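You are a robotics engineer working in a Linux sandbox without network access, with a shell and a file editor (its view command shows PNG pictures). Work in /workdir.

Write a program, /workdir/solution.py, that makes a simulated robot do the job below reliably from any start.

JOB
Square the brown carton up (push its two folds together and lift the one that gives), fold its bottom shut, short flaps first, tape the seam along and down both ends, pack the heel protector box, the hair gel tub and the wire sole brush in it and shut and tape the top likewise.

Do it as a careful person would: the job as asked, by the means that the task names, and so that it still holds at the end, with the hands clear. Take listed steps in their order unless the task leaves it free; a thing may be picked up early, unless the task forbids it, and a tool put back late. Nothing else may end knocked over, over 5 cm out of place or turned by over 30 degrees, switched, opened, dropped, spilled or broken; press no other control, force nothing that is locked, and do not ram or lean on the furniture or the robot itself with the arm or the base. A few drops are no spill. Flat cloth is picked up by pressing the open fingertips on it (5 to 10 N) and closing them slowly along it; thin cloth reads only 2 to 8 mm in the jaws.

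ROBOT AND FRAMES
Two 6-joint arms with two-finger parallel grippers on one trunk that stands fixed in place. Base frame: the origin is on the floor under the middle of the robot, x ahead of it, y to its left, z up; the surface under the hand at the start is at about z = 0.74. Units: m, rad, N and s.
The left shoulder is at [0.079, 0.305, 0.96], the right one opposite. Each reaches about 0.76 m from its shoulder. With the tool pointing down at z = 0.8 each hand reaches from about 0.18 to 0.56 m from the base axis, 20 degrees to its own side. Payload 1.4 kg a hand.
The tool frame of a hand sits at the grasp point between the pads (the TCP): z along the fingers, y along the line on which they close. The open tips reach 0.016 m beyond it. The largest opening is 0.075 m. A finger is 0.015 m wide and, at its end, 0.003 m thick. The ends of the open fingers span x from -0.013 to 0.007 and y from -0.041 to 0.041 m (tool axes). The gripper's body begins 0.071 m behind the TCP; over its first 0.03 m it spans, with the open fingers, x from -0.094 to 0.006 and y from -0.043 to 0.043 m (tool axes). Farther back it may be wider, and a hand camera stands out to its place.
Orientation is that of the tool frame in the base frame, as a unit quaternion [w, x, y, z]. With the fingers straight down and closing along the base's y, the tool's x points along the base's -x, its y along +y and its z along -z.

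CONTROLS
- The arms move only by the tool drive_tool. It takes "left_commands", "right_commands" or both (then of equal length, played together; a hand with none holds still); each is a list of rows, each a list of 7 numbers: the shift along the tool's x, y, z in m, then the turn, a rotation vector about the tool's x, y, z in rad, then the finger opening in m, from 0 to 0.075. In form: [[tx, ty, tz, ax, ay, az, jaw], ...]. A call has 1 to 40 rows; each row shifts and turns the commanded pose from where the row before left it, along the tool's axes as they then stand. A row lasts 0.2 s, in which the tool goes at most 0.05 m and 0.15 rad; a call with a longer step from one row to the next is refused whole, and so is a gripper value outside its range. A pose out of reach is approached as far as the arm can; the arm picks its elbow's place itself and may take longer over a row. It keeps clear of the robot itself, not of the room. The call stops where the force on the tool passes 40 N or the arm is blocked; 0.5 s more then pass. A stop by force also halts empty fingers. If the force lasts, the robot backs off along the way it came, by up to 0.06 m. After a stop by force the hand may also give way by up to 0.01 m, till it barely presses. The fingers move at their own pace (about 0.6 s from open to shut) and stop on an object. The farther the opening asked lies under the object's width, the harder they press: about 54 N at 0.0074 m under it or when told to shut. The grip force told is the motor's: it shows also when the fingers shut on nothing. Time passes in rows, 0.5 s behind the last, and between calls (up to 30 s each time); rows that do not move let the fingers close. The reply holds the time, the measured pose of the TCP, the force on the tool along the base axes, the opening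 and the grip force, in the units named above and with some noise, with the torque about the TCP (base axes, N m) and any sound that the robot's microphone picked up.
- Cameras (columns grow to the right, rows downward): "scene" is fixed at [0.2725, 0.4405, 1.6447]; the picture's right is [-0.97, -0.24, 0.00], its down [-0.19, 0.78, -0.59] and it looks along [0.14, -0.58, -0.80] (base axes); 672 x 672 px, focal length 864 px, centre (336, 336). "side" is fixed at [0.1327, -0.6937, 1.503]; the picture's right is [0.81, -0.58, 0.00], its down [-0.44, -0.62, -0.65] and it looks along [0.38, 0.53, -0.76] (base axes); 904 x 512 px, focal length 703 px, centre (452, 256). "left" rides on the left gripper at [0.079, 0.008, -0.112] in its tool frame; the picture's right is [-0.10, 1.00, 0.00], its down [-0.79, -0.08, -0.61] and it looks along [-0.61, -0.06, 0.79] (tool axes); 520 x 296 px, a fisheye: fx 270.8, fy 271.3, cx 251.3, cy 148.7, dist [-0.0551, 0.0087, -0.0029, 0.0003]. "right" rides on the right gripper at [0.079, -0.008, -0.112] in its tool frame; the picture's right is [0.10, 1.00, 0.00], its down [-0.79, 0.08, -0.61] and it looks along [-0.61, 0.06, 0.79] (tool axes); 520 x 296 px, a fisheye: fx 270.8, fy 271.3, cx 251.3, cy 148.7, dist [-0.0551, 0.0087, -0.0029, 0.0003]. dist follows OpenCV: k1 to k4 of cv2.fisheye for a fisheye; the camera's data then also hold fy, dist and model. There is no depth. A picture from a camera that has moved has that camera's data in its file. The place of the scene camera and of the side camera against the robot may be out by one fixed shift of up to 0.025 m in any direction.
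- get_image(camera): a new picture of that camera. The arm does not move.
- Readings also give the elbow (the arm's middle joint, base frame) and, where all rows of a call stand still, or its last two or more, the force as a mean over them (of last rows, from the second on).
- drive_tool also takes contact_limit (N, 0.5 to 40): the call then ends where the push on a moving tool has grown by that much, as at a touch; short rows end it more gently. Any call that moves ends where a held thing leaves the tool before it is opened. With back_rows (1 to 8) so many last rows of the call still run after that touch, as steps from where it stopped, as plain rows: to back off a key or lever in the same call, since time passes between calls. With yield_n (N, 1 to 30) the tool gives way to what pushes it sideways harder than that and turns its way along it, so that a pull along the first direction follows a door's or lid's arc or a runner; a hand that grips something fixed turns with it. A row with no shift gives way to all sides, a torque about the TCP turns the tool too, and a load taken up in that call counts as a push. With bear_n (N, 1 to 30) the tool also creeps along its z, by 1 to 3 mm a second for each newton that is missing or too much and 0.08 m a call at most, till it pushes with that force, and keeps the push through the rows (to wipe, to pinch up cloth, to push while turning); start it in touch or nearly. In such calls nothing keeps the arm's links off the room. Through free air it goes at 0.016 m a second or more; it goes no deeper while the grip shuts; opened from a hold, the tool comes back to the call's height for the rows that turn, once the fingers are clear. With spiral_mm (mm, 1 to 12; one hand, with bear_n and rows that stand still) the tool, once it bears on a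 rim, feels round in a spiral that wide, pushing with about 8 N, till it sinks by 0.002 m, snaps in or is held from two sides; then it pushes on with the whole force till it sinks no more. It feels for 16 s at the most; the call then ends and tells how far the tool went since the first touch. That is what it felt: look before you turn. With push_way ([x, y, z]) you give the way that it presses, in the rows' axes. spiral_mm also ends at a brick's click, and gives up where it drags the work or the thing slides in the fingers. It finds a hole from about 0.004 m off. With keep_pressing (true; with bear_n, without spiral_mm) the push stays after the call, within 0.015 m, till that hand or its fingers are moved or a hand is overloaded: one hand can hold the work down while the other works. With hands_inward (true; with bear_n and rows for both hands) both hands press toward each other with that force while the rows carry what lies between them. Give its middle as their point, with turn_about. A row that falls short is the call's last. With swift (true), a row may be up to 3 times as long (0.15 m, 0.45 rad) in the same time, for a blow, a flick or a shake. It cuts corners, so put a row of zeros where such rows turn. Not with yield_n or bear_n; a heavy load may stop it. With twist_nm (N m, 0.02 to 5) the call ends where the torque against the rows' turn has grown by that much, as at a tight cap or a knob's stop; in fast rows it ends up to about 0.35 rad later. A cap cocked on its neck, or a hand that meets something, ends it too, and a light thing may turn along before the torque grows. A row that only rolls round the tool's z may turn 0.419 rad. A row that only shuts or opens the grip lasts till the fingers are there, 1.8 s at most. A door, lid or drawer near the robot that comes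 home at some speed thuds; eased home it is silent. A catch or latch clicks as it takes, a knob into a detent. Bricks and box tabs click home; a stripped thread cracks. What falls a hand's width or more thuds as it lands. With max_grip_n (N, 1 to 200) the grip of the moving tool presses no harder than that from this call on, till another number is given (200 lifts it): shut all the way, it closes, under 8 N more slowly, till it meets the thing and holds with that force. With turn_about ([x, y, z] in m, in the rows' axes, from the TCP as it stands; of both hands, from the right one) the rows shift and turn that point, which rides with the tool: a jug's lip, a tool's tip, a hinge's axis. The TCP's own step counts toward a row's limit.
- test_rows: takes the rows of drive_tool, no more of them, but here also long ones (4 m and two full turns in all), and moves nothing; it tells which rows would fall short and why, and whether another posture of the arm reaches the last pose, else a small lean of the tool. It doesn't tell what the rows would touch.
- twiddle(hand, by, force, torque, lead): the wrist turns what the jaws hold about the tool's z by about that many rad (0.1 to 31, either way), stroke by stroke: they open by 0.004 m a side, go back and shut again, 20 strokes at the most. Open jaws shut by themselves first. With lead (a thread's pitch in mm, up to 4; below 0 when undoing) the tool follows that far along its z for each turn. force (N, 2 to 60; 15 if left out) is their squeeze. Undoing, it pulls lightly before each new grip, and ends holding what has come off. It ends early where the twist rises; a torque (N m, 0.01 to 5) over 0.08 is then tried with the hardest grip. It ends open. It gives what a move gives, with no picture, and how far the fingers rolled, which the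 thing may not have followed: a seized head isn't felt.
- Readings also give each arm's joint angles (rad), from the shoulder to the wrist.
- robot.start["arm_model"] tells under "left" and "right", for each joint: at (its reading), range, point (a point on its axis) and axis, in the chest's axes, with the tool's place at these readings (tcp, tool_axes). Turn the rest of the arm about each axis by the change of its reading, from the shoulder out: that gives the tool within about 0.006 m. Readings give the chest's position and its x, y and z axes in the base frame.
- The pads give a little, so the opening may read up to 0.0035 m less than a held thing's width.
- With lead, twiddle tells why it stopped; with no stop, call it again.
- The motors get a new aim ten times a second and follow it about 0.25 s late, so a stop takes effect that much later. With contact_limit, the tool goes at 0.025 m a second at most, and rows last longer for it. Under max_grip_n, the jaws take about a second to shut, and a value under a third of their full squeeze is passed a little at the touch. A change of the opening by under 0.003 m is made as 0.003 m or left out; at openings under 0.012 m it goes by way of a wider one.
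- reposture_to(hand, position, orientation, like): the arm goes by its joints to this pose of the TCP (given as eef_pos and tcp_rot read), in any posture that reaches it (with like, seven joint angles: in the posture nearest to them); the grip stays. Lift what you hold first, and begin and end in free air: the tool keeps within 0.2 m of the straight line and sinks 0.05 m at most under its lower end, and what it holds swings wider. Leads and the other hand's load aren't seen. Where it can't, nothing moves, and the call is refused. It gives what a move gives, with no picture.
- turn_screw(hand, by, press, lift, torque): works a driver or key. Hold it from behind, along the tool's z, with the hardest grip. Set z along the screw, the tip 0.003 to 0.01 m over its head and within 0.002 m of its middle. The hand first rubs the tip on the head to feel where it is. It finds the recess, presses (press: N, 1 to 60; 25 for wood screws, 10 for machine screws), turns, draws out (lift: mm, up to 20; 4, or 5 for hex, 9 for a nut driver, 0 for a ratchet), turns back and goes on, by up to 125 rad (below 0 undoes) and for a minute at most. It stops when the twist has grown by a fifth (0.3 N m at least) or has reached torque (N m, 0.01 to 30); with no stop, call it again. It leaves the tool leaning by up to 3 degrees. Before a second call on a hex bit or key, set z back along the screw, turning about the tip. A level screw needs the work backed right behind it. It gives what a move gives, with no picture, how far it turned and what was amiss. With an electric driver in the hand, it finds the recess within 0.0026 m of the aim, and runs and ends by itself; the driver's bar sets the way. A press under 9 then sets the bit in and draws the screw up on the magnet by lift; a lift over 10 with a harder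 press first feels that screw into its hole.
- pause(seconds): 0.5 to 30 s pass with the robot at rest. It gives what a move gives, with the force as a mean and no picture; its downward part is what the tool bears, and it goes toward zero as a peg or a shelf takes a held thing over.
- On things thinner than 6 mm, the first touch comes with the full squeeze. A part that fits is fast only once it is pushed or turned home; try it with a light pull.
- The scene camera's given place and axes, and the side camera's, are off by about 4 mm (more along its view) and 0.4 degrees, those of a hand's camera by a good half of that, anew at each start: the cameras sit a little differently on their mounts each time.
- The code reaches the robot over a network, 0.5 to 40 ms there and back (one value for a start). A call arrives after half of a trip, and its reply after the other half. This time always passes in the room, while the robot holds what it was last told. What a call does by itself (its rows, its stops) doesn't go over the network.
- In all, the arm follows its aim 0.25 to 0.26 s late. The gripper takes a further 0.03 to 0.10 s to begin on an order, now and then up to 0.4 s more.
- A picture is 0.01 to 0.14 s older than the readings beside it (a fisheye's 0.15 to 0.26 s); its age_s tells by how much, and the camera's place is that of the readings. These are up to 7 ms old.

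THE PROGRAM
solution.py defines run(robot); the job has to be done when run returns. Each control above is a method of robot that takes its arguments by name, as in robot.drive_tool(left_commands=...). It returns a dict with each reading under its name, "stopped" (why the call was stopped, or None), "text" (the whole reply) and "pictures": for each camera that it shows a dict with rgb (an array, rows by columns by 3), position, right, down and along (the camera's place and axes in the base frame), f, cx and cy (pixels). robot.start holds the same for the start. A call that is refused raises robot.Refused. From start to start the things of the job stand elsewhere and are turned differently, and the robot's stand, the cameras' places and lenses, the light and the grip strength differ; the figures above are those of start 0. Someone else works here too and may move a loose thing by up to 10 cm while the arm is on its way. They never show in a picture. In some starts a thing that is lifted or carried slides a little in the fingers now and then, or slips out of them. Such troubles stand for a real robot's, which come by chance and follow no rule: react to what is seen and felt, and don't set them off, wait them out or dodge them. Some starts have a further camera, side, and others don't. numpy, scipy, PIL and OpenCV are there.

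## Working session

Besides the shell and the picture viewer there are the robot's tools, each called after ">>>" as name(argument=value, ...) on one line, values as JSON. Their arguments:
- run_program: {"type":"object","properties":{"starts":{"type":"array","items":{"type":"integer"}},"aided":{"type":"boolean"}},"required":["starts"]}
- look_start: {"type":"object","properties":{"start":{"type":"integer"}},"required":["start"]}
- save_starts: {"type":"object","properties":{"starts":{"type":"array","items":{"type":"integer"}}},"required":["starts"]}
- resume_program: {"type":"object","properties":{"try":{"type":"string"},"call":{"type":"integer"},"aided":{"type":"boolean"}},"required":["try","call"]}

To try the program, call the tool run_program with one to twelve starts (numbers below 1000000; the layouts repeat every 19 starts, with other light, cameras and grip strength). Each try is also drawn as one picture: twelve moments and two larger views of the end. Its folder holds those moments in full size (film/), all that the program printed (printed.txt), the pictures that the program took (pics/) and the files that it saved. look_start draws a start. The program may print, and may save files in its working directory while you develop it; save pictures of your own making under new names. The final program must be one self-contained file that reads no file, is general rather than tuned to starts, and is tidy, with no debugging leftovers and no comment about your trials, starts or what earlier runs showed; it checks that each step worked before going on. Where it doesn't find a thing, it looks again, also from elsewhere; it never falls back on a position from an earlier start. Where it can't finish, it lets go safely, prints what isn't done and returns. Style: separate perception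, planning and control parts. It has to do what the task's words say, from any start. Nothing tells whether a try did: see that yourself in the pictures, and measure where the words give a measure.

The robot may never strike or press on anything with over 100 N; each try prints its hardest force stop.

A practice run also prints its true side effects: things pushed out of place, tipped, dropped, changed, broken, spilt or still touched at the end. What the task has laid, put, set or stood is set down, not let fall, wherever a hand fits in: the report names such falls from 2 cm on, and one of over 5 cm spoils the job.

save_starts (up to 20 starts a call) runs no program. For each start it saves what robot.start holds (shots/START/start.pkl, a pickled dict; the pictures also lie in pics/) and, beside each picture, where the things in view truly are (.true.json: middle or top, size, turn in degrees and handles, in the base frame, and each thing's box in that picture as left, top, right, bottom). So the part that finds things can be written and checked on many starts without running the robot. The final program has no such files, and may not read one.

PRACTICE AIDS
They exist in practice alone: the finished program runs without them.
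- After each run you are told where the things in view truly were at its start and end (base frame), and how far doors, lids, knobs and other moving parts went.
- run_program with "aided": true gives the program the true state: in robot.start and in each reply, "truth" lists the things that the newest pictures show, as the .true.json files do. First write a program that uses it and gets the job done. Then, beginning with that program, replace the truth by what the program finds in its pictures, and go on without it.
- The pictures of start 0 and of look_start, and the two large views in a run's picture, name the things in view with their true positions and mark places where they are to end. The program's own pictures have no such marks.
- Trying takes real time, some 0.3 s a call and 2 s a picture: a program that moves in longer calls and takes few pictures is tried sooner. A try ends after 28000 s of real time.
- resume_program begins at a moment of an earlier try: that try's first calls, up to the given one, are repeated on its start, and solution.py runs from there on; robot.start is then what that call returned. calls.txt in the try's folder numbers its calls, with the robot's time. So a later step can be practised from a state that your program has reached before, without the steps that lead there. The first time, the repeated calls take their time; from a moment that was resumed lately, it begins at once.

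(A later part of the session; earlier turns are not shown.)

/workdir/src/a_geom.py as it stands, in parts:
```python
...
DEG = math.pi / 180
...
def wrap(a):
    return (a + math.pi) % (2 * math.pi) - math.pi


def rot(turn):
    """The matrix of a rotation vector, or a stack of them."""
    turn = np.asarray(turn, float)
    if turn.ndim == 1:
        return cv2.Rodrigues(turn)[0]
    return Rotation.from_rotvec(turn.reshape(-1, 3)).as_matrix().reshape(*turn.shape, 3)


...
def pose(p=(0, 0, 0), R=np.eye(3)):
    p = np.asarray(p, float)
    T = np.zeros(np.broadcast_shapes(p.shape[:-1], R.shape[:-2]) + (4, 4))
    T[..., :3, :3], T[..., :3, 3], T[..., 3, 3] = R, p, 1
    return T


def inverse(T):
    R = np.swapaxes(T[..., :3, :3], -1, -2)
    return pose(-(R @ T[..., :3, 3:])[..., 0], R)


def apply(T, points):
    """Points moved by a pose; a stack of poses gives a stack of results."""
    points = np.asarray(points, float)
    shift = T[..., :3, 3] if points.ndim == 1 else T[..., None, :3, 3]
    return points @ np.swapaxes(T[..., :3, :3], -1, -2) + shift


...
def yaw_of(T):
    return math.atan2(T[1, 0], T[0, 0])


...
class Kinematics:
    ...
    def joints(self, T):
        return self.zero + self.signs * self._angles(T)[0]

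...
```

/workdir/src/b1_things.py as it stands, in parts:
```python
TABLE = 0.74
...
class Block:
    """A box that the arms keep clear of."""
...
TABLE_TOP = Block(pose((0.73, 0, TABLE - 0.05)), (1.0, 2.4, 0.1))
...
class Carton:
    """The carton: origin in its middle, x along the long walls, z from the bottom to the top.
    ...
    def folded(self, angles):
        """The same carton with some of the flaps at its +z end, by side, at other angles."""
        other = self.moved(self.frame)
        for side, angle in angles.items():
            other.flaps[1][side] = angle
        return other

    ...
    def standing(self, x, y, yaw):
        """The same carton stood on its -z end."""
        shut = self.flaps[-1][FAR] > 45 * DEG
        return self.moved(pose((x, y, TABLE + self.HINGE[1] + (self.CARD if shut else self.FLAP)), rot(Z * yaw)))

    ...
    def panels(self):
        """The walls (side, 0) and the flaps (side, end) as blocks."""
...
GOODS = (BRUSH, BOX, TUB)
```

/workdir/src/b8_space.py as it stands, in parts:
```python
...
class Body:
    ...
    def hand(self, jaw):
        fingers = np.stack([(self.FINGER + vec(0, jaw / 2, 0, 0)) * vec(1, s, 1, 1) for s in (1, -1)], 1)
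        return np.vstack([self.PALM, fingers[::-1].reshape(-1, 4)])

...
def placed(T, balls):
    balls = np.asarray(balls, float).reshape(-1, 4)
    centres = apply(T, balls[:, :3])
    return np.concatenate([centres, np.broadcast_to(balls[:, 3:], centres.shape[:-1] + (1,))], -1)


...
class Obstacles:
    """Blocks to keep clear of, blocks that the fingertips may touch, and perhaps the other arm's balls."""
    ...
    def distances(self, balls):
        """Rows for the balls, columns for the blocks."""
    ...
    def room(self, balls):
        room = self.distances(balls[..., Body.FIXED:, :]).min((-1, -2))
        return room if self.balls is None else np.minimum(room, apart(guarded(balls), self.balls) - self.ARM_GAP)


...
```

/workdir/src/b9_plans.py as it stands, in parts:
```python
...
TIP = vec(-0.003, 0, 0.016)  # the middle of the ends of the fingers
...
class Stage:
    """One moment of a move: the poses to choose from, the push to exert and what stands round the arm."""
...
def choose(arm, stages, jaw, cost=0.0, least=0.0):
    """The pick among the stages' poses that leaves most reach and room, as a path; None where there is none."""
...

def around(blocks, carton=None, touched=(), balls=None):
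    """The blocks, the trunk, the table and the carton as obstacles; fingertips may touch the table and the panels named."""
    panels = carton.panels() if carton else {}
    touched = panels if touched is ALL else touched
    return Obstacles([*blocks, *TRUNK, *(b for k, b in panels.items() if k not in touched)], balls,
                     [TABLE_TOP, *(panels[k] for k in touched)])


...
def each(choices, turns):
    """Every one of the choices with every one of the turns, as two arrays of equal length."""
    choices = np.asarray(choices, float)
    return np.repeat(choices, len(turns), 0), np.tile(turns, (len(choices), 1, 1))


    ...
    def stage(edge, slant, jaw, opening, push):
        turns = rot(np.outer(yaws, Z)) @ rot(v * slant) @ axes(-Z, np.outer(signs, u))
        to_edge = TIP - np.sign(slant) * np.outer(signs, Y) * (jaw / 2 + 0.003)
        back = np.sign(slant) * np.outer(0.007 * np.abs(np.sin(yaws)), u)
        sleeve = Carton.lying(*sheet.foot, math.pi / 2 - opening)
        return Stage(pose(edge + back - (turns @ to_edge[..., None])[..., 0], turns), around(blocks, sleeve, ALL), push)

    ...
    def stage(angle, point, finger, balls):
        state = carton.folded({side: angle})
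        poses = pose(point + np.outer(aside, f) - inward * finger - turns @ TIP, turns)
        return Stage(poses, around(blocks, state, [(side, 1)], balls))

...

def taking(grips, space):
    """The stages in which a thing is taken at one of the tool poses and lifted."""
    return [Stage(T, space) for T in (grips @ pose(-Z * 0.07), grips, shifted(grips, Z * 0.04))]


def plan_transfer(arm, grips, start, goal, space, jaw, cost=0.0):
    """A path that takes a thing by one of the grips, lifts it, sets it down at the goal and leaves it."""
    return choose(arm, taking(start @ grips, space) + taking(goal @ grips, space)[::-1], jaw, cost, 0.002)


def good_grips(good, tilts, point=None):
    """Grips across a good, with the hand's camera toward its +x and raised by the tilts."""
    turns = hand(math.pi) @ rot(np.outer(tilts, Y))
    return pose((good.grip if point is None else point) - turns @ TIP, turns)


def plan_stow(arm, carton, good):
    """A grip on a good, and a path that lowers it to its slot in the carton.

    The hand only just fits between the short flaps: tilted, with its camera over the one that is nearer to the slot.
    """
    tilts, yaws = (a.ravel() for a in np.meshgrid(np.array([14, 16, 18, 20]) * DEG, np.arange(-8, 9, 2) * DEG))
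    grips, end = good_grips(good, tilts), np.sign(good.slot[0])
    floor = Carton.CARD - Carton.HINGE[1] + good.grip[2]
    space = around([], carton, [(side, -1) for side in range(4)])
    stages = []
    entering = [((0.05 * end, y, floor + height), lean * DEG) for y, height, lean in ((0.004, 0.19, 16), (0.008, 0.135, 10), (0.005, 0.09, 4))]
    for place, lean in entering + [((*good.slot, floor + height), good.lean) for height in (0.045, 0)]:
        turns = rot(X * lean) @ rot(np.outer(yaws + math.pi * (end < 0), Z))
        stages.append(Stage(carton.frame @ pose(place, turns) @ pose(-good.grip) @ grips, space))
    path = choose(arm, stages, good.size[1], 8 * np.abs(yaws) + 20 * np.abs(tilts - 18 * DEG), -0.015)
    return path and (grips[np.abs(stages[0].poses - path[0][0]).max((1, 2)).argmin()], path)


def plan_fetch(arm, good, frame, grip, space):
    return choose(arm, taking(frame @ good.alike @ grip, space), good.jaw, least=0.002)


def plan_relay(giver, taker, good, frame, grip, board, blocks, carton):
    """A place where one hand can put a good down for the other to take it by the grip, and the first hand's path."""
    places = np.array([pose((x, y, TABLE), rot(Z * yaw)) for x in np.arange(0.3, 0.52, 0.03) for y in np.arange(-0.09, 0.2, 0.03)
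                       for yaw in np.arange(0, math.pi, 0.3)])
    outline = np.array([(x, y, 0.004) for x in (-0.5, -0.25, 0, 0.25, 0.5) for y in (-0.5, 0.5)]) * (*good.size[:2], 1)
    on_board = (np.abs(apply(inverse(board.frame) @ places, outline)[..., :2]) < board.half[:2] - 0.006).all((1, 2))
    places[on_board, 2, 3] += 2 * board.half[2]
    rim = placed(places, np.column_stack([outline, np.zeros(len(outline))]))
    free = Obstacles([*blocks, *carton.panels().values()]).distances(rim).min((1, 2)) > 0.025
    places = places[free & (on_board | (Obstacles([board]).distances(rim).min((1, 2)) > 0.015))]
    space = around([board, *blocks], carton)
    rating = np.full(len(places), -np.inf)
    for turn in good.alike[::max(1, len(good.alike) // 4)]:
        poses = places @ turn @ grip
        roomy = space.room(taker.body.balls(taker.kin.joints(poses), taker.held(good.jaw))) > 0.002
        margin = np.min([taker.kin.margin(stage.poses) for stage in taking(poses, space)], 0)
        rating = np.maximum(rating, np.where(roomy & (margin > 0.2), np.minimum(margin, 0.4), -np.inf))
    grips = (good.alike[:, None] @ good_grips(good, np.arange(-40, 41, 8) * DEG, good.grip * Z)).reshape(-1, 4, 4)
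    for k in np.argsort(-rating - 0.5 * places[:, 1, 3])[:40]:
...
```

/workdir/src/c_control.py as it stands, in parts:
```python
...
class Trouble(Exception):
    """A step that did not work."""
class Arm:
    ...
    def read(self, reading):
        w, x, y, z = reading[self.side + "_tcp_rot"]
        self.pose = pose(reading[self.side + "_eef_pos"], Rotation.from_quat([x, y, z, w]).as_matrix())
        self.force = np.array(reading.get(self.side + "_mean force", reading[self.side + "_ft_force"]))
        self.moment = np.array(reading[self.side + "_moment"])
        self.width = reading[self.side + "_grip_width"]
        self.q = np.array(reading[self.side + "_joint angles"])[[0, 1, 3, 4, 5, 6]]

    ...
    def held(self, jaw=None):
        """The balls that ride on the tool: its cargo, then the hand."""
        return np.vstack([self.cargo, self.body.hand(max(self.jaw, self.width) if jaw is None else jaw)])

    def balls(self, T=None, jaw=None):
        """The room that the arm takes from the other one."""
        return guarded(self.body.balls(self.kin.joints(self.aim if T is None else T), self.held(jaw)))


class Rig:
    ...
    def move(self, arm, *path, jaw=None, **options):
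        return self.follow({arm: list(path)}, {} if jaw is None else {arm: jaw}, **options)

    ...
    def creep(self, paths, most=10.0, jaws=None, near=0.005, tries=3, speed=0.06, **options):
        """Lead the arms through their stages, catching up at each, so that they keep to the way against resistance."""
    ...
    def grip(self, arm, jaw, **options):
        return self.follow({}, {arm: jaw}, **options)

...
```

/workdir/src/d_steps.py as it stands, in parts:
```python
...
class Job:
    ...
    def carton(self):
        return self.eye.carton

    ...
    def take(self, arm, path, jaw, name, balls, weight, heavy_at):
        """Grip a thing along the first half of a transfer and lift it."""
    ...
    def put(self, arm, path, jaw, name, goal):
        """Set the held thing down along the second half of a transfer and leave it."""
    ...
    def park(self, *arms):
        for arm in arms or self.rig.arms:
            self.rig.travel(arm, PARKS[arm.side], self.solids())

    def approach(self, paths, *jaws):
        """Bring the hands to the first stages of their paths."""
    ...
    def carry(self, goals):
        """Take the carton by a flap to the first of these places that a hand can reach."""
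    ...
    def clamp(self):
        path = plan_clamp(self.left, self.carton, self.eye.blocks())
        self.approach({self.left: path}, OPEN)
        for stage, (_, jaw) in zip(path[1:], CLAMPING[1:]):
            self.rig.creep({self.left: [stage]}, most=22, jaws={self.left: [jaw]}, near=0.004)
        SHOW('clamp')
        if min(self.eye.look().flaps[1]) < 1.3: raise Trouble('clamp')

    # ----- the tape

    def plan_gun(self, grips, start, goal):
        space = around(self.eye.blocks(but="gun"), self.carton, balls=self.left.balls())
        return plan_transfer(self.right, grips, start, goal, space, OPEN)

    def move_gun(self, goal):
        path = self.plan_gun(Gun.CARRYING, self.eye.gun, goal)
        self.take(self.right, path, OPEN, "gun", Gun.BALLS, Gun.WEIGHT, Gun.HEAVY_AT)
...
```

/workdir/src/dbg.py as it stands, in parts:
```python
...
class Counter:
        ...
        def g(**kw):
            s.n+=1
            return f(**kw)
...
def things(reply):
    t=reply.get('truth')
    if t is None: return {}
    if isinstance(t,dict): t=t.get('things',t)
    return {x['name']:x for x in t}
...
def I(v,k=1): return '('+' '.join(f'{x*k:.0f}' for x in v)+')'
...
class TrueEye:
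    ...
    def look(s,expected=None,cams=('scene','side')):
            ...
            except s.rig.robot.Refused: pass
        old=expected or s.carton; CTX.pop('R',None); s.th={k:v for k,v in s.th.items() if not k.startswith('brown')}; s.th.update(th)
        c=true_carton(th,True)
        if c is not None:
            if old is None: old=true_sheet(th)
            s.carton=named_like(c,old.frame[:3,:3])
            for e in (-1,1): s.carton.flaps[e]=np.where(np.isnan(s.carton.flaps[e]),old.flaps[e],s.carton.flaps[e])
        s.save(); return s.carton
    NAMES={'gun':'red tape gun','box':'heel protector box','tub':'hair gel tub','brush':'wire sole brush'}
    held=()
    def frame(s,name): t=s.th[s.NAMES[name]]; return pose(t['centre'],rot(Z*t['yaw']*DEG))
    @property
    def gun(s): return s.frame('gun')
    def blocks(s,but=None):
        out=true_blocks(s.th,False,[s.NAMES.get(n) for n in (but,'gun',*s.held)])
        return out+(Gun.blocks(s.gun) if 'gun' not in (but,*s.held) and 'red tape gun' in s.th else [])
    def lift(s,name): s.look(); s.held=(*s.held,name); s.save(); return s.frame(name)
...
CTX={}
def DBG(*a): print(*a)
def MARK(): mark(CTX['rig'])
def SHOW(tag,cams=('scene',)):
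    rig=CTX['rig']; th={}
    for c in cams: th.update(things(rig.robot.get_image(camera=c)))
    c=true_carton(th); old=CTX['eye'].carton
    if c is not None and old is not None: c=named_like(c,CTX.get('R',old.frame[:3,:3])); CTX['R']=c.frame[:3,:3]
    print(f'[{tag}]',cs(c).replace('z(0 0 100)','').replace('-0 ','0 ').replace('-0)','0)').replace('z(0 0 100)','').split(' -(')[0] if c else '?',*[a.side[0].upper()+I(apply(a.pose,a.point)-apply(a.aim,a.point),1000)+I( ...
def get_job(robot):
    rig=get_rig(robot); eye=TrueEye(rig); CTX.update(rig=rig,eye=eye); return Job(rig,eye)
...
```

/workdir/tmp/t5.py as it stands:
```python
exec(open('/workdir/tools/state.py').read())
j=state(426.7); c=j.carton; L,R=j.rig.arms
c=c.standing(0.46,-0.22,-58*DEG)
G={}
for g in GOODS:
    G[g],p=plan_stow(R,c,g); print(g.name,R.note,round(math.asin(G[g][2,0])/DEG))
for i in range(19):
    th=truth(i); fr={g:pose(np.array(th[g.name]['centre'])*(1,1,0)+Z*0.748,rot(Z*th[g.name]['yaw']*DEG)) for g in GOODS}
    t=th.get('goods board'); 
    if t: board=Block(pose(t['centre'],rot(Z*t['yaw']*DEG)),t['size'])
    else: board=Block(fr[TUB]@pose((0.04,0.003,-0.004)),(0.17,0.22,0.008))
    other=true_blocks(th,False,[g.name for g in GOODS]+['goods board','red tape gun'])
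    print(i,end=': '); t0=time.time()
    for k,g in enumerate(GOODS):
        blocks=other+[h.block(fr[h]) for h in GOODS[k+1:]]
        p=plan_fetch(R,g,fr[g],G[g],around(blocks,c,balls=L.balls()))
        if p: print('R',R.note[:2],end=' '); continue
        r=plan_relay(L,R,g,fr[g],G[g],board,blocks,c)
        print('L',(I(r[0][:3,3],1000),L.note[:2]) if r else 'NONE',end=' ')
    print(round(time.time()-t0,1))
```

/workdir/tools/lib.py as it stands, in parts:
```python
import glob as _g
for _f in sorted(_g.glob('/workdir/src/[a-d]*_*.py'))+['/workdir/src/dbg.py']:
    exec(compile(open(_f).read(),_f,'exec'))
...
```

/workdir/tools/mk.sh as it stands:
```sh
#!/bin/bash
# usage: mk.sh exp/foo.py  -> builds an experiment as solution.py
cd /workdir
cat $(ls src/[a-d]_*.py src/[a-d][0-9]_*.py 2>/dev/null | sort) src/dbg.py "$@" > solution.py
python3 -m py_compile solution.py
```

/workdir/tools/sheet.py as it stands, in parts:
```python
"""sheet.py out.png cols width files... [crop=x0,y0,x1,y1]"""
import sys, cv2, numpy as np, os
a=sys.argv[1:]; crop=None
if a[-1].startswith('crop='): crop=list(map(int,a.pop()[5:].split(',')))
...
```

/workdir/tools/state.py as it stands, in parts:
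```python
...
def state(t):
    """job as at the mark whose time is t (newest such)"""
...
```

```bash
cd /workdir && python3 - <<'EOF'
s=open('/workdir/src/b9_plans.py').read()
i=s.index('def good_grips'); k=s.index('def plan_stow')
s=s[:i]+'''def good_grips(point, tilts, leans=(0,)):
    """Grips across a good at a point, with the hand's camera toward its +x and raised by the tilts (degrees)."""
    turns = np.array([rot(X * lean * DEG) @ hand(math.pi) @ rot(Y * tilt * DEG) for tilt in tilts for lean in leans])
    return pose(point - turns @ TIP, turns)


'''+s[k:]
i=s.index('def plan_stow')
s=s[:i]+'''def plan_stow(arm, carton, good):
    """A path that lowers a good to its slot in the carton.

    The hand only just fits between the short flaps: tilted, with its camera over the one that is nearer to the slot.
    """
    yaws, end = np.arange(-8, 9, 2) * DEG, np.sign(good.slot[0])
    floor = Carton.CARD - Carton.HINGE[1] + good.grip[2]
    space = around([], carton, [(side, -1) for side in range(4)])
    entering = [((0.05 * end, y, floor + height), lean * DEG) for y, height, lean in ((0.004, 0.19, 16), (0.008, 0.135, 10), (0.005, 0.09, 4))]
    moments = entering + [((*good.slot, floor + height), good.lean) for height in (0.045, 0)]
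    stages = [Stage(carton.frame @ pose(place, rot(X * lean) @ rot(np.outer(yaws + math.pi * (end < 0), Z)))
                    @ good_grips(np.zeros(3), [STOWING_TILT]), space) for place, lean in moments]
    return choose(arm, stages, good.size[1], 8 * np.abs(yaws), -0.02)


def fetching_grips(good):
    """The grips by which a good can be stowed, and what speaks against each."""
    grips = good_grips(good.grip, STOWING_TILT + np.array([-6, 0, 6]), (-12, -6, 0, 6, 12))
    amiss = 5 * np.abs(grips[:, 2, 0] - math.sin(STOWING_TILT * DEG)) + 5 * np.abs(grips[:, 2, 1])
    return (good.alike[:, None] @ grips).reshape(-1, 4, 4), np.tile(amiss, len(good.alike))


def plan_fetch(arm, good, frame, space):
    grips, amiss = fetching_grips(good)
    return choose(arm, taking(frame @ grips, space), good.jaw, amiss, 0.002)


def plan_relay(giver, taker, good, frame, board, blocks, carton):
    """A place where one hand can put a good down within reach of the other, and the path for that."""
    places = np.array([pose((x, y, TABLE), rot(Z * yaw)) for x in np.arange(0.3, 0.52, 0.03) for y in np.arange(-0.09, 0.2, 0.03)
                       for yaw in np.arange(0, 360, 20) * DEG])
    outline = np.array([(x, y, 0.004, 0) for x in (-0.5, -0.25, 0, 0.25, 0.5) for y in (-0.5, 0.5)]) * (*good.size[:2], 1, 1)
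    on_board = (np.abs(placed(inverse(board.frame) @ places, outline)[..., :2]) < board.half[:2] - 0.006).all((1, 2))
    places[on_board, 2, 3] += 2 * board.half[2]
    clear = [Obstacles(these).distances(placed(places, outline)).min((1, 2)) for these in ([*blocks, *carton.panels().values()], [board])]
    places = places[(clear[0] > 0.025) & (on_board | (clear[1] > 0.015))]
    space = around(blocks, carton, floors=[board])
    grips, amiss = fetching_grips(good)
    poses = places[:, None] @ grips[amiss < 0.01][::max(1, len(good.alike) // 4)]
    margin = np.min([taker.kin.margin(stage.poses) for stage in taking(poses, space)], 0)
    roomy = space.room(taker.body.balls(taker.kin.joints(poses), taker.held(good.jaw))) > 0.002
    margin = np.where(roomy, margin, 0).max(1)
    places, margin = places[margin > 0.2], margin[margin > 0.2]
    grips = (good.alike[::max(1, len(good.alike) // 8), None] @ good_grips(good.grip * Z, range(-40, 41, 10), range(-20, 21, 10))).reshape(-1, 4, 4)
    grips = grips[np.min([giver.kin.margin(stage.poses) for stage in taking(frame @ grips, space)], 0) > 0.05]
    which, grips = each(range(len(places)), grips)
    which = which.astype(int)
    amiss = 2 + 2 * grips[:, 2, 2] + 3 * np.abs(grips[:, 2, 1]) - 3 * np.minimum(margin[which], 0.4)
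    path = len(which) and plan_transfer(giver, grips, frame, places[which], space, good.jaw, amiss)
    return path and (path[4][0] @ inverse(path[1][0]) @ frame, path)
'''
s=s.replace('''def taking(grips''','''STOWING_TILT = 18


def taking(grips''')
s=s.replace('''def around(blocks, carton=None, touched=(), balls=None):
    """The blocks, the trunk, the table and the carton as obstacles; fingertips may touch the table and the panels named."""''','''def around(blocks, carton=None, touched=(), balls=None, floors=()):
    """The blocks, the trunk and the carton as obstacles; fingertips may touch the table, the floors and the panels named."""''')
s=s.replace("[TABLE_TOP, *(panels[k] for k in touched)]","[TABLE_TOP, *floors, *(panels[k] for k in touched)]")
open('/workdir/src/b9_plans.py','w').write(s)
s=open('/workdir/tmp/t5.py').read()
s=s.replace("G[g],p=plan_stow(R,c,g); print(g.name,R.note,round(math.asin(G[g][2,0])/DEG))","p=plan_stow(R,c,g); print(g.name,R.note)").replace("plan_fetch(R,g,fr[g],G[g],around(blocks,c,balls=L.balls()))","plan_fetch(R,g,fr[g],around(blocks,c,balls=L.balls(),floors=[board]))").replace("fr[g],G[g],board","fr[g],board")
open('/workdir/tmp/t5.py','w').write(s)
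EOF
python3 tmp/t5.py | tr -d "',"
```

```text
wire sole brush (0.41 -0.0188 -0.0159)
heel protector box (0.36 -0.011 -0.0092)
hair gel tub (0.2 -0.0036 -0.0036)
0: R (0.24 0.0139) R (0.11 0.0158) R (0.39 0.0513) 0.0
1: L ((300 150 740) (0.32 0.0197)) L ((330 90 740) (0.55 0.0301)) L ((330 -30 740) (0.4 0.061)) 3.5
2: L ((300 -30 740) (0.11 0.0138)) L ((360 30 740) (0.38 0.0229)) L ((330 0 740) (0.51 0.0657)) 2.2
3: R (0.29 0.0062) L ((360 -0 740) (0.41 0.0231)) R (0.29 0.0513) 0.4
4: R (0.28 0.0189) L ((300 -90 740) (0.28 0.0204)) R (0.29 0.0513) 0.1
5: L ((300 -30 740) (0.34 0.0184)) R (0.13 0.0216) R (0.13 0.0513) 0.5
6: R (0.28 0.0184) L ((300 0 740) (0.39 0.023)) R (0.19 0.0513) 0.4
7: L ((300 -30 740) (0.52 0.0151)) L ((300 -60 740) (0.48 0.0275)) R (0.42 0.0513) 0.1
8: L ((360 30 740) (0.4 0.0151)) L ((390 0 740) (0.5 0.0267)) L ((300 0 740) (0.44 0.0344)) 2.8
9: L ((300 -90 740) (0.76 0.0206)) L ((300 0 740) (0.36 0.0227)) R (0.28 0.0513) 0.9
10: L ((300 30 740) (0.29 0.0161)) L ((300 0 740) (0.54 0.0311)) R (0.28 0.0464) 0.7
11: R (0.28 0.008) L ((360 -30 740) (0.51 0.0286)) R (0.11 0.0413) 0.4
12: R (0.05 0.0086) L ((330 120 740) (0.64 0.029)) R (0.16 0.0464) 0.4
13: L ((330 -30 740) (0.41 0.0117)) R (0.22 0.0135) R (0.14 0.0471) 0.2
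14: L ((300 0 740) (0.32 0.019)) L ((360 -0 740) (0.41 0.0274)) R (0.14 0.0513) 1.1
15: L ((300 120 740) (0.51 0.0188)) L ((300 90 740) (0.55 0.0269)) R (0.24 0.0416) 1.2
16: L ((300 90 740) (0.39 0.0156)) L ((330 0 740) (0.48 0.031)) L ((330 90 740) (0.38 0.0498)) 2.9
17: L ((300 30 740) (0.39 0.0187)) L ((300 -60 740) (0.6 0.0052)) L ((300 -90 740) (0.43 0.0293)) 3.4
18: R (0.1 0.015) L ((300 -90 740) (0.66 0.0335)) R (0.42 0.0485) 0.2
```

```bash
cd /workdir && python3 - <<'EOF'
s=open('/workdir/src/d_steps.py').read()
i=s.index('    # ----- the tape')
s=s[:i]+'''    # ----- the goods

    def plan_fetch(self, good):
        space = around(self.eye.blocks(but=(good.name, "board")), self.carton, balls=self.left.balls(), floors=[self.eye.board])
        return plan_fetch(self.right, good, self.eye.frame(good.name), space)

    def relay(self, good):
        """Put a good down where the right hand can take it."""
        eye = self.eye
        self.park(self.right)
        plan = plan_relay(self.left, self.right, good, eye.frame(good.name), eye.board, eye.blocks(but=(good.name, "board")), self.carton)
        if not plan:
            raise Trouble("no hand can take the " + good.name)
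        goal, path = plan
        self.take(self.left, path, good.jaw, good.name, good.balls, 0.5, np.zeros(3))
        self.put(self.left, path, good.jaw, good.name, goal)
        self.park(self.left)

    def pack(self, good):
        right, rig = self.right, self.rig
        if self.plan_fetch(good) is None:
            self.relay(good)
        self.take(right, self.plan_fetch(good), good.jaw, good.name, good.balls, 0.5, np.zeros(3))
        stow = plan_stow(right, self.carton, good)
        DBG(right.note)
        self.approach({right: stow}, None)
        for stage in stow[1:]:
            rig.creep({right: [stage]}, most=7, tries=2, near=0.003)
            SHOW('in', ('scene', 'right')); GOOD(good)
        right.carry()
        rig.move(right, (stow[-1][0], -Z * 2))
        rig.grip(right, right.width + 0.014)
        right.trim = np.zeros(6)
        rig.move(right, *stow[-2::-1], speed=0.08)
        self.eye.look(); GOOD(good)
        SHOW('out')

'''+s[i:]
s=s.replace('self.eye.blocks(but="gun")','self.eye.blocks(but=("gun",))')
open('/workdir/src/d_steps.py','w').write(s)
s=open('/workdir/src/dbg.py').read()
s=s.replace("NAMES={'gun':'red tape gun','box':'heel protector box','tub':'hair gel tub','brush':'wire sole brush'}","NAMES={'gun':'red tape gun','board':'goods board',**{g.name:g.name for g in GOODS}}")
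s=s.replace("def frame(s,name): t=s.th[s.NAMES[name]]; return pose(t['centre'],rot(Z*t['yaw']*DEG))","""def frame(s,name): t=s.th[s.NAMES[name]]; return pose(t['centre']-Z*t['size'][2]/2*(name not in ('gun','board')),rot(Z*t['yaw']*DEG))
    @property
    def board(s): return Block(s.frame('board'),(0.17,0.22,0.008))""")
s=s.replace("def blocks(s,but=None):","def blocks(s,but=()):").replace("for n in (but,'gun',*s.held)","for n in (*but,'gun',*s.held)").replace("not in (but,*s.held)","not in (*but,*s.held)")
s+='''def GOOD(g):
    th={}
    for c in ('scene','right'): th.update(things(CTX['rig'].robot.get_image(camera=c)))
    t=th.get(g.name); c=CTX['eye'].carton
    print('   good',(I(apply(inverse(c.frame),t['centre'])+Z*(0.0446-g.size[2]/2),1000),round(wrap(t['yaw']*DEG-yaw_of(c.frame))/DEG),t.get('tilt')) if t else '?')
'''
open('/workdir/src/dbg.py','w').write(s)
EOF
cat > exp/p1.py <<'EOF'
def run(robot):
    j=get_job(robot); c=j.eye.look(j.carton.folded({}))
    try:
        j.park()
        for g in GOODS: j.pack(g); MARK()
        j.park(); j.eye.look(); MARK()
    except Trouble as e: print('TROUBLE',e)
EOF
tools/mk.sh exp/p1.py
```

```text
(no output)
```

>>> resume_program(try="083_start0", call=389, aided=true)

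```text
start 0: the program ran to its end; ended at 523 s after 134 calls; force stops 0; side effects: none; picture: runs/084_start0/film.png
truly, at the start (base frame, m): brown carton middle [0.43, -0.27, 0.742], turned -58.0 degrees; heel protector box middle [0.326, 0.103, 0.764], turned -165.0 degrees; brown carton inside top [0.394, -0.292, 0.808], turned -58.0 degrees; hair gel tub middle [0.406, 0.044, 0.766], turned -168.0 degrees; wire sole brush middle [0.383, -0.042, 0.761], turned -171.0 degrees; brown carton front bottom flap middle [0.361, -0.312, 0.742], turned to 0.0 degrees (shut 90.0, open 0.0); brown carton left bottom flap middle [0.346, -0.28, 0.748], turned to 0.0 degrees (shut 90.0, open 0.0); brown carton back bottom flap middle [0.429, -0.423, 0.75], turned to 0.0 degrees (shut 90.0, open 0.0); brown carton left wall middle [0.412, -0.24, 0.748], turned to 2.0 degrees (shut 90.0, open 0.0); brown carton back wall middle [0.498, -0.381, 0.75], turned to 178.0 degrees (shut 90.0, open 0.0); brown carton left top flap middle [0.478, -0.199, 0.748], turned to 0.0 degrees (shut 90.0, open 0.0); brown carton front top flap middle [0.499, -0.227, 0.742], turned to 0.0 degrees (shut 90.0, open 0.0); brown carton back top flap middle [0.567, -0.338, 0.75], turned to 0.0 degrees (shut 90.0, open 0.0); red tape gun middle [0.46, -0.673, 0.769], turned 5.0 degrees; goods board middle [0.366, 0.038, 0.744], turned -168.0 degrees; carton leaflet middle [0.785, -0.317, 0.873], turned -107.0 degrees
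truly, at the end (base frame, m): brown carton middle [0.528, -0.187, 0.79], turned -59.0 degrees; heel protector box middle [0.442, -0.219, 0.77], turned 142.0 degrees; hair gel tub middle [0.489, -0.269, 0.766], turned 166.0 degrees; wire sole brush middle [0.498, -0.208, 0.76], turned 142.0 degrees; red tape gun middle [0.396, -0.612, 0.769], turned 30.0 degrees; brown carton back top flap middle [0.413, -0.257, 0.871], turned to -1.4 degrees (shut 90.0, open 0.0); brown carton right top flap middle [0.524, -0.309, 0.867], turned to -0.5 degrees (shut 90.0, open 0.0); brown carton back wall middle [0.413, -0.257, 0.79], turned to 90.1 degrees (shut 90.0, open 0.0); brown carton right wall middle [0.523, -0.309, 0.79], turned to 89.9 degrees (shut 90.0, open 0.0); brown carton back bottom flap middle [0.442, -0.239, 0.742], turned to 90.0 degrees (shut 90.0, open 0.0); brown carton right bottom flap middle [0.506, -0.28, 0.745], turned to 89.7 degrees (shut 90.0, open 0.0)
truly, parts that move: brown carton front bottom flap turns from 90 (shut) to 0 (open) degrees: 0 at the start, 0 to 90.3 on the way, 90.1 at the end; brown carton left bottom flap turns from 90 (shut) to 0 (open) degrees: 0 at the start, 0 to 91.5 on the way, 89.7 at the end; brown carton back bottom flap turns from 90 (shut) to 0 (open) degrees: 0 at the start, 0 to 90.4 on the way, 90 at the end; brown carton left wall turns from 90 (shut) to 0 (open) degrees: 2 at the start, 2 to 89.9 on the way, 89.9 at the end; brown carton back wall turns from 90 (shut) to 0 (open) degrees: 178 at the start, 90.1 to 178 on the way, 90.1 at the end; brown carton left top flap turns from 90 (shut) to 0 (open) degrees: 0 at the start, 0 to 1.2 on the way, 1.2 at the end; brown carton front top flap turns from 90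 (shut) to 0 (open) degrees: 0 at the start, -8.6 to 2.9 on the way, -1.5 at the end; brown carton back top flap turns from 90 (shut) to 0 (open) degrees: 0 at the start, -5.1 to 1.1 on the way, -1.4 at the end
 +(0 1 1 1) L(-1 -2 -1)(2 0 -0) R(-1 -0 1)(6 0 0)
   good ('(-17 8 88)', -172, 6)
[in] c(473 -229 790) yaw-53  sk0 +(0 0 1 1) L(-1 -2 -1)(1 -1 2) R(1 1 -1)(4 -0 -1)
   good ('(-5 35 41)', -171, 16)
  <the right forearm leant on something, up to 4 N>  <the right forearm leant on something, up to 9 N>[in] c(481 -219 792) yaw-58 z(1 -1 100) sk0 +(0 1 1 0) L(-1 -2 -1)(1 0 0) R(12 1 14)(-2 0 6)
   good ('(2 45 14)', -171, 18)
  <the right forearm leant on something, up to 19 N>  <the right forearm leant on something, up to 25 N>  <the right forearm leant on something, up to 14 N>   good ('(3 28 2)', -165, 0)
[out] c(482 -219 790) yaw-59  sk0 +(0 1 1 -2) L(-1 -2 -1)(1 0 0) R(-0 1 -3)(2 -0 -0)
MARK  t 455.2 call 434
took heel protector box 0.0499 (-28 -13 22)
(0.33, -0.0101, -0.0094)
[in] c(482 -219 790) yaw-59  sk0 +(0 1 1 -2) L(-1 -2 -1)(0 -0 0) R(-0 -0 -1)(-3 -0 -1)
   good ('(-26 6 139)', -178, 5)
[in] c(482 -219 790) yaw-59  sk0 +(0 1 1 -2) L(-1 -2 -1)(1 1 -1) R(-1 -0 2)(1 0 0)
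   good ('(-27 3 97)', -179, 8)
[in] c(482 -219 790) yaw-59  sk0 +(0 1 1 -2) L(-1 -2 -1)(0 0 0) R(0 2 -1)(-8 2 0)
   good ('(-19 -15 50)', -179, 15)
  <the right forearm leant on something, up to 7 N>[in] c(482 -219 790) yaw-59  sk0 +(0 1 1 -2) L(-1 -2 -1)(1 -1 -0) R(5 2 23)(-1 -2 14)
   good ('(-18 -11 32)', -178, 13)
  <the right forearm leant on something, up to 8 N>  <the right forearm leant on something, up to 11 N>  <the right forearm leant on something, up to 11 N>   good ('(-18 -24 10)', -157, 27)
[out] c(478 -219 790) yaw-61  sk0 +(0 1 1 -1) L(-1 -2 -1)(0 -0 -1) R(-2 3 -4)(8 0 1)
MARK  t 483.6 call 476
took hair gel tub 0.0526 (-8 4 33)
(0.24, -0.0114, -0.0114)
[in] c(478 -219 790) yaw-61  sk0 +(0 1 1 -1) L(-2 -2 -0)(1 0 -0) R(-1 -0 2)(-2 -2 0)
   good ('(46 5 140)', -135, 11)
[in] c(478 -219 790) yaw-61  sk0 +(0 1 1 -1) L(-2 -1 -0)(1 1 0) R(1 -0 1)(-6 -2 -1)
   good ('(46 5 95)', -135, 5)
[in] c(478 -219 790) yaw-61  sk0 +(0 1 1 -1) L(-2 -2 -0)(0 0 1) R(-0 1 -1)(3 2 -2)
   good ('(52 -17 49)', -135, 4)
  <the right forearm leant on something, up to 4 N>[in] c(478 -219 790) yaw-61  sk0 +(0 0 1 -1) L(-2 -2 -0)(0 1 -0) R(6 2 5)(-0 0 1)
   good ('(54 -10 11)', -134, 2)
  <the right forearm leant on something, up to 7 N>  <the right forearm leant on something, up to 7 N>  <the right forearm leant on something, up to 6 N>   good ('(50 -9 2)', -135, 0)
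[out] c(470 -222 790) yaw-59  sk0 +(0 -2 1 -1) L(-2 -2 -0)(2 0 -0) R(-2 2 -4)(6 1 2)
MARK  t 514.6 call 518
MARK  t 523.0 call 523
```

```bash
cd /workdir && ls runs/084_start0/pics | grep png | tr '\n' ' '; head -12 runs/084_start0/printed.txt | cut -c1-200
```

```text
442_scene.png 443_side.png 452_scene.png 453_side.png 458_scene.png 459_right.png 460_scene.png 461_right.png 463_scene.png 464_right.png 465_scene.png 466_right.png 468_scene.png 469_right.png 470_scene.png 471_right.png 474_scene.png 475_right.png 476_scene.png 477_right.png 481_scene.png 482_side.png 483_scene.png 484_right.png 485_scene.png 494_scene.png 495_side.png 500_scene.png 501_right.png 502_scene.png 503_right.png 505_scene.png 506_right.png 507_scene.png 508_right.png 510_scene.png 511_right.png 512_scene.png 513_right.png 516_scene.png 517_right.png 518_scene.png 519_right.png 523_scene.png 524_side.png 525_scene.png 526_right.png 527_scene.png 534_scene.png 535_side.png 541_scene.png 542_right.png 543_scene.png 544_right.png 546_scene.png 547_right.png 548_scene.png 549_right.png 552_scene.png 553_right.png 554_scene.png 555_right.png 558_scene.png 559_right.png 560_scene.png 561_right.png 565_scene.png 566_side.png 567_scene.png 568_right.png 569_scene.png 573_scene.png 574_side.png resume at [426.7      0.2592   0.4382   0.9992   0.2382  -0.5474   0.9965] nearest 0.0005196152422706593
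took wire sole brush 0.0293 (-37 -8 12)
(0.3, -0.0191, -0.0191)
[in] c(467 -230 790) yaw-55  sk0 +(0 1 1 1) L(-1 -2 -1)(1 0 -0) R(0 -0 -1)(-8 -1 -2)
   good ('(-16 11 132)', -171, 8)
[in] c(467 -230 790) yaw-55  sk0 +(0 1 1 1) L(-1 -2 -1)(2 0 -0) R(-1 -0 1)(6 0 0)
   good ('(-17 8 88)', -172, 6)
[in] c(473 -229 790) yaw-53  sk0 +(0 0 1 1) L(-1 -2 -1)(1 -1 2) R(1 1 -1)(4 -0 -1)
   good ('(-5 35 41)', -171, 16)
  <the right forearm leant on something, up to 4 N>  <the right forearm leant on something, up to 9 N>[in] c(481 -219 792) yaw-58 z(1 -1 100) sk0 +(0 1 1 0) L(-1 -2 -1)(1 0 0) R(12 1 14)(-2 0 6)
   good ('(2 45 14)', -171, 18)
  <the right forearm leant on something, up to 19 N>  <the right forearm leant on something, up to 25 N>  <the right forearm leant on something, up to 14 N>   good ('(3 28 2)', -165, 0)
```

```bash
cd /workdir/runs/084_start0/pics && python3 ../../../tools/sheet.py /workdir/tmp/a.png 4 400 468_scene.png 474_scene.png 516_scene.png 558_scene.png 573_scene.png crop=130,170,450,450 && python3 ../../../tools/sheet.py /workdir/tmp/b.png 3 520 459_right.png 475_right.png 517_right.png && python3 -c "
import cv2,numpy as np
a=cv2.imread('/workdir/tmp/a.png');b=cv2.imread('/workdir/tmp/b.png');b=np.pad(b,((0,0),(0,a.shape[1]-b.shape[1]),(0,0)));cv2.imwrite('/workdir/tmp/a.png',np.vstack([a,b]))"
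```

```text
(no output)
```

View /workdir/tmp/a.png

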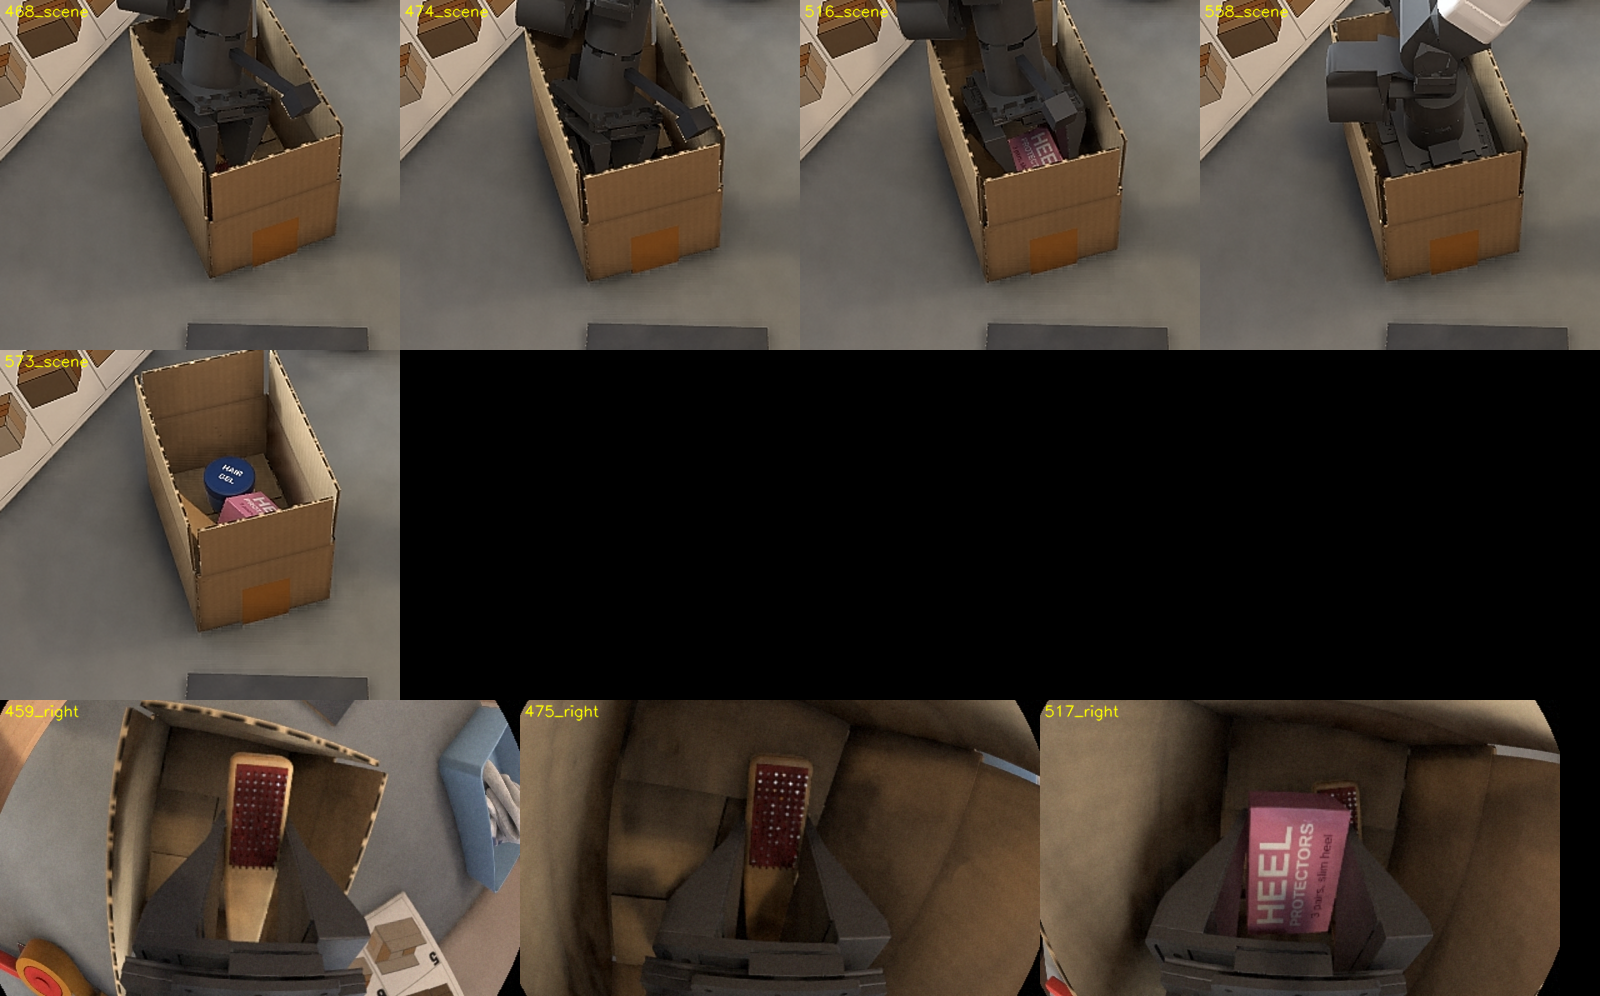

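```bash
cd /workdir && cat > tmp/t6.py <<'EOF'
exec(open('/workdir/tools/state.py').read())
j=state(426.7); c=j.carton; L,R=j.rig.arms
c=c.standing(0.46,-0.22,-58*DEG); sp=around([],c,[(s,-1) for s in range(4)])
for name,x,y,h,jaw,leans in (('box',-0.028,-0.017,0.018,0.05,(-4,0,5)),('tub',0.062,-0.017,0.022,0.054,(-4,0,5)),('brush+',0.028,0.035,0.003,0.03,(14,18,22)),('brush-',-0.025,0.035,0.003,0.03,(14,18,22))):
    for lean in leans:
        print(name,lean,end=': ')
        for a in (6,9,12,15):
            T=c.frame@pose((x,y,-0.0446+h),rot(X*lean*DEG)@rot(Z*math.pi*(x<0)))@good_grips(np.zeros(3),[a])[0]
            d=sp.distances(R.body.balls(R.kin.joints(T),R.held(jaw))).min(1)
            print(a,I([d[2:12].min(),d[13:16].min(),min(d[12],d[16:29].min()),d[29:-14].min()],1000),end=' ')
        print()
EOF
python3 tmp/t6.py
```

```text
box -4: 6 (4 -16 8 6) 9 (1 -8 7 6) 12 (-2 -0 7 5) 15 (-8 8 7 5) 
box 0: 6 (15 -16 2 1) 9 (12 -8 2 1) 12 (4 0 2 1) 15 (-6 8 2 1) 
box 5: 6 (9 -16 -6 -5) 9 (7 -8 -6 -5) 12 (5 -0 -6 -5) 15 (-4 8 -5 -5) 
tub -4: 6 (10 0 8 4) 9 (8 4 7 4) 12 (5 -1 7 3) 15 (2 -3 7 3) 
tub 0: 6 (20 1 2 -1) 9 (18 4 2 -1) 12 (16 -1 2 -1) 15 (13 -3 2 -1) 
tub 5: 6 (13 0 -6 -7) 9 (10 4 -6 -7) 12 (8 -1 -6 -7) 15 (5 -4 -6 -7) 
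brush+ 14: 6 (5 -15 5 10) 9 (2 -8 4 9) 12 (-1 -0 3 8) 15 (-5 7 1 7) 
brush+ 18: 6 (8 -15 11 13) 9 (8 -8 10 13) 12 (9 -0 8 12) 15 (2 7 6 12) 
brush+ 22: 6 (-4 -15 14 17) 9 (-4 -8 15 16) 12 (-3 -0 14 16) 15 (-1 8 12 15) 
brush- 14: 6 (3 -13 5 10) 9 (-1 -6 4 9) 12 (-5 2 3 8) 15 (-15 9 1 7) 
brush- 18: 6 (8 -13 11 13) 9 (6 -6 10 13) 12 (-5 2 8 12) 15 (-16 9 6 12) 
brush- 22: 6 (-4 -13 14 17) 9 (-4 -6 15 16) 12 (-6 2 13 16) 15 (-17 9 9 15) 
```

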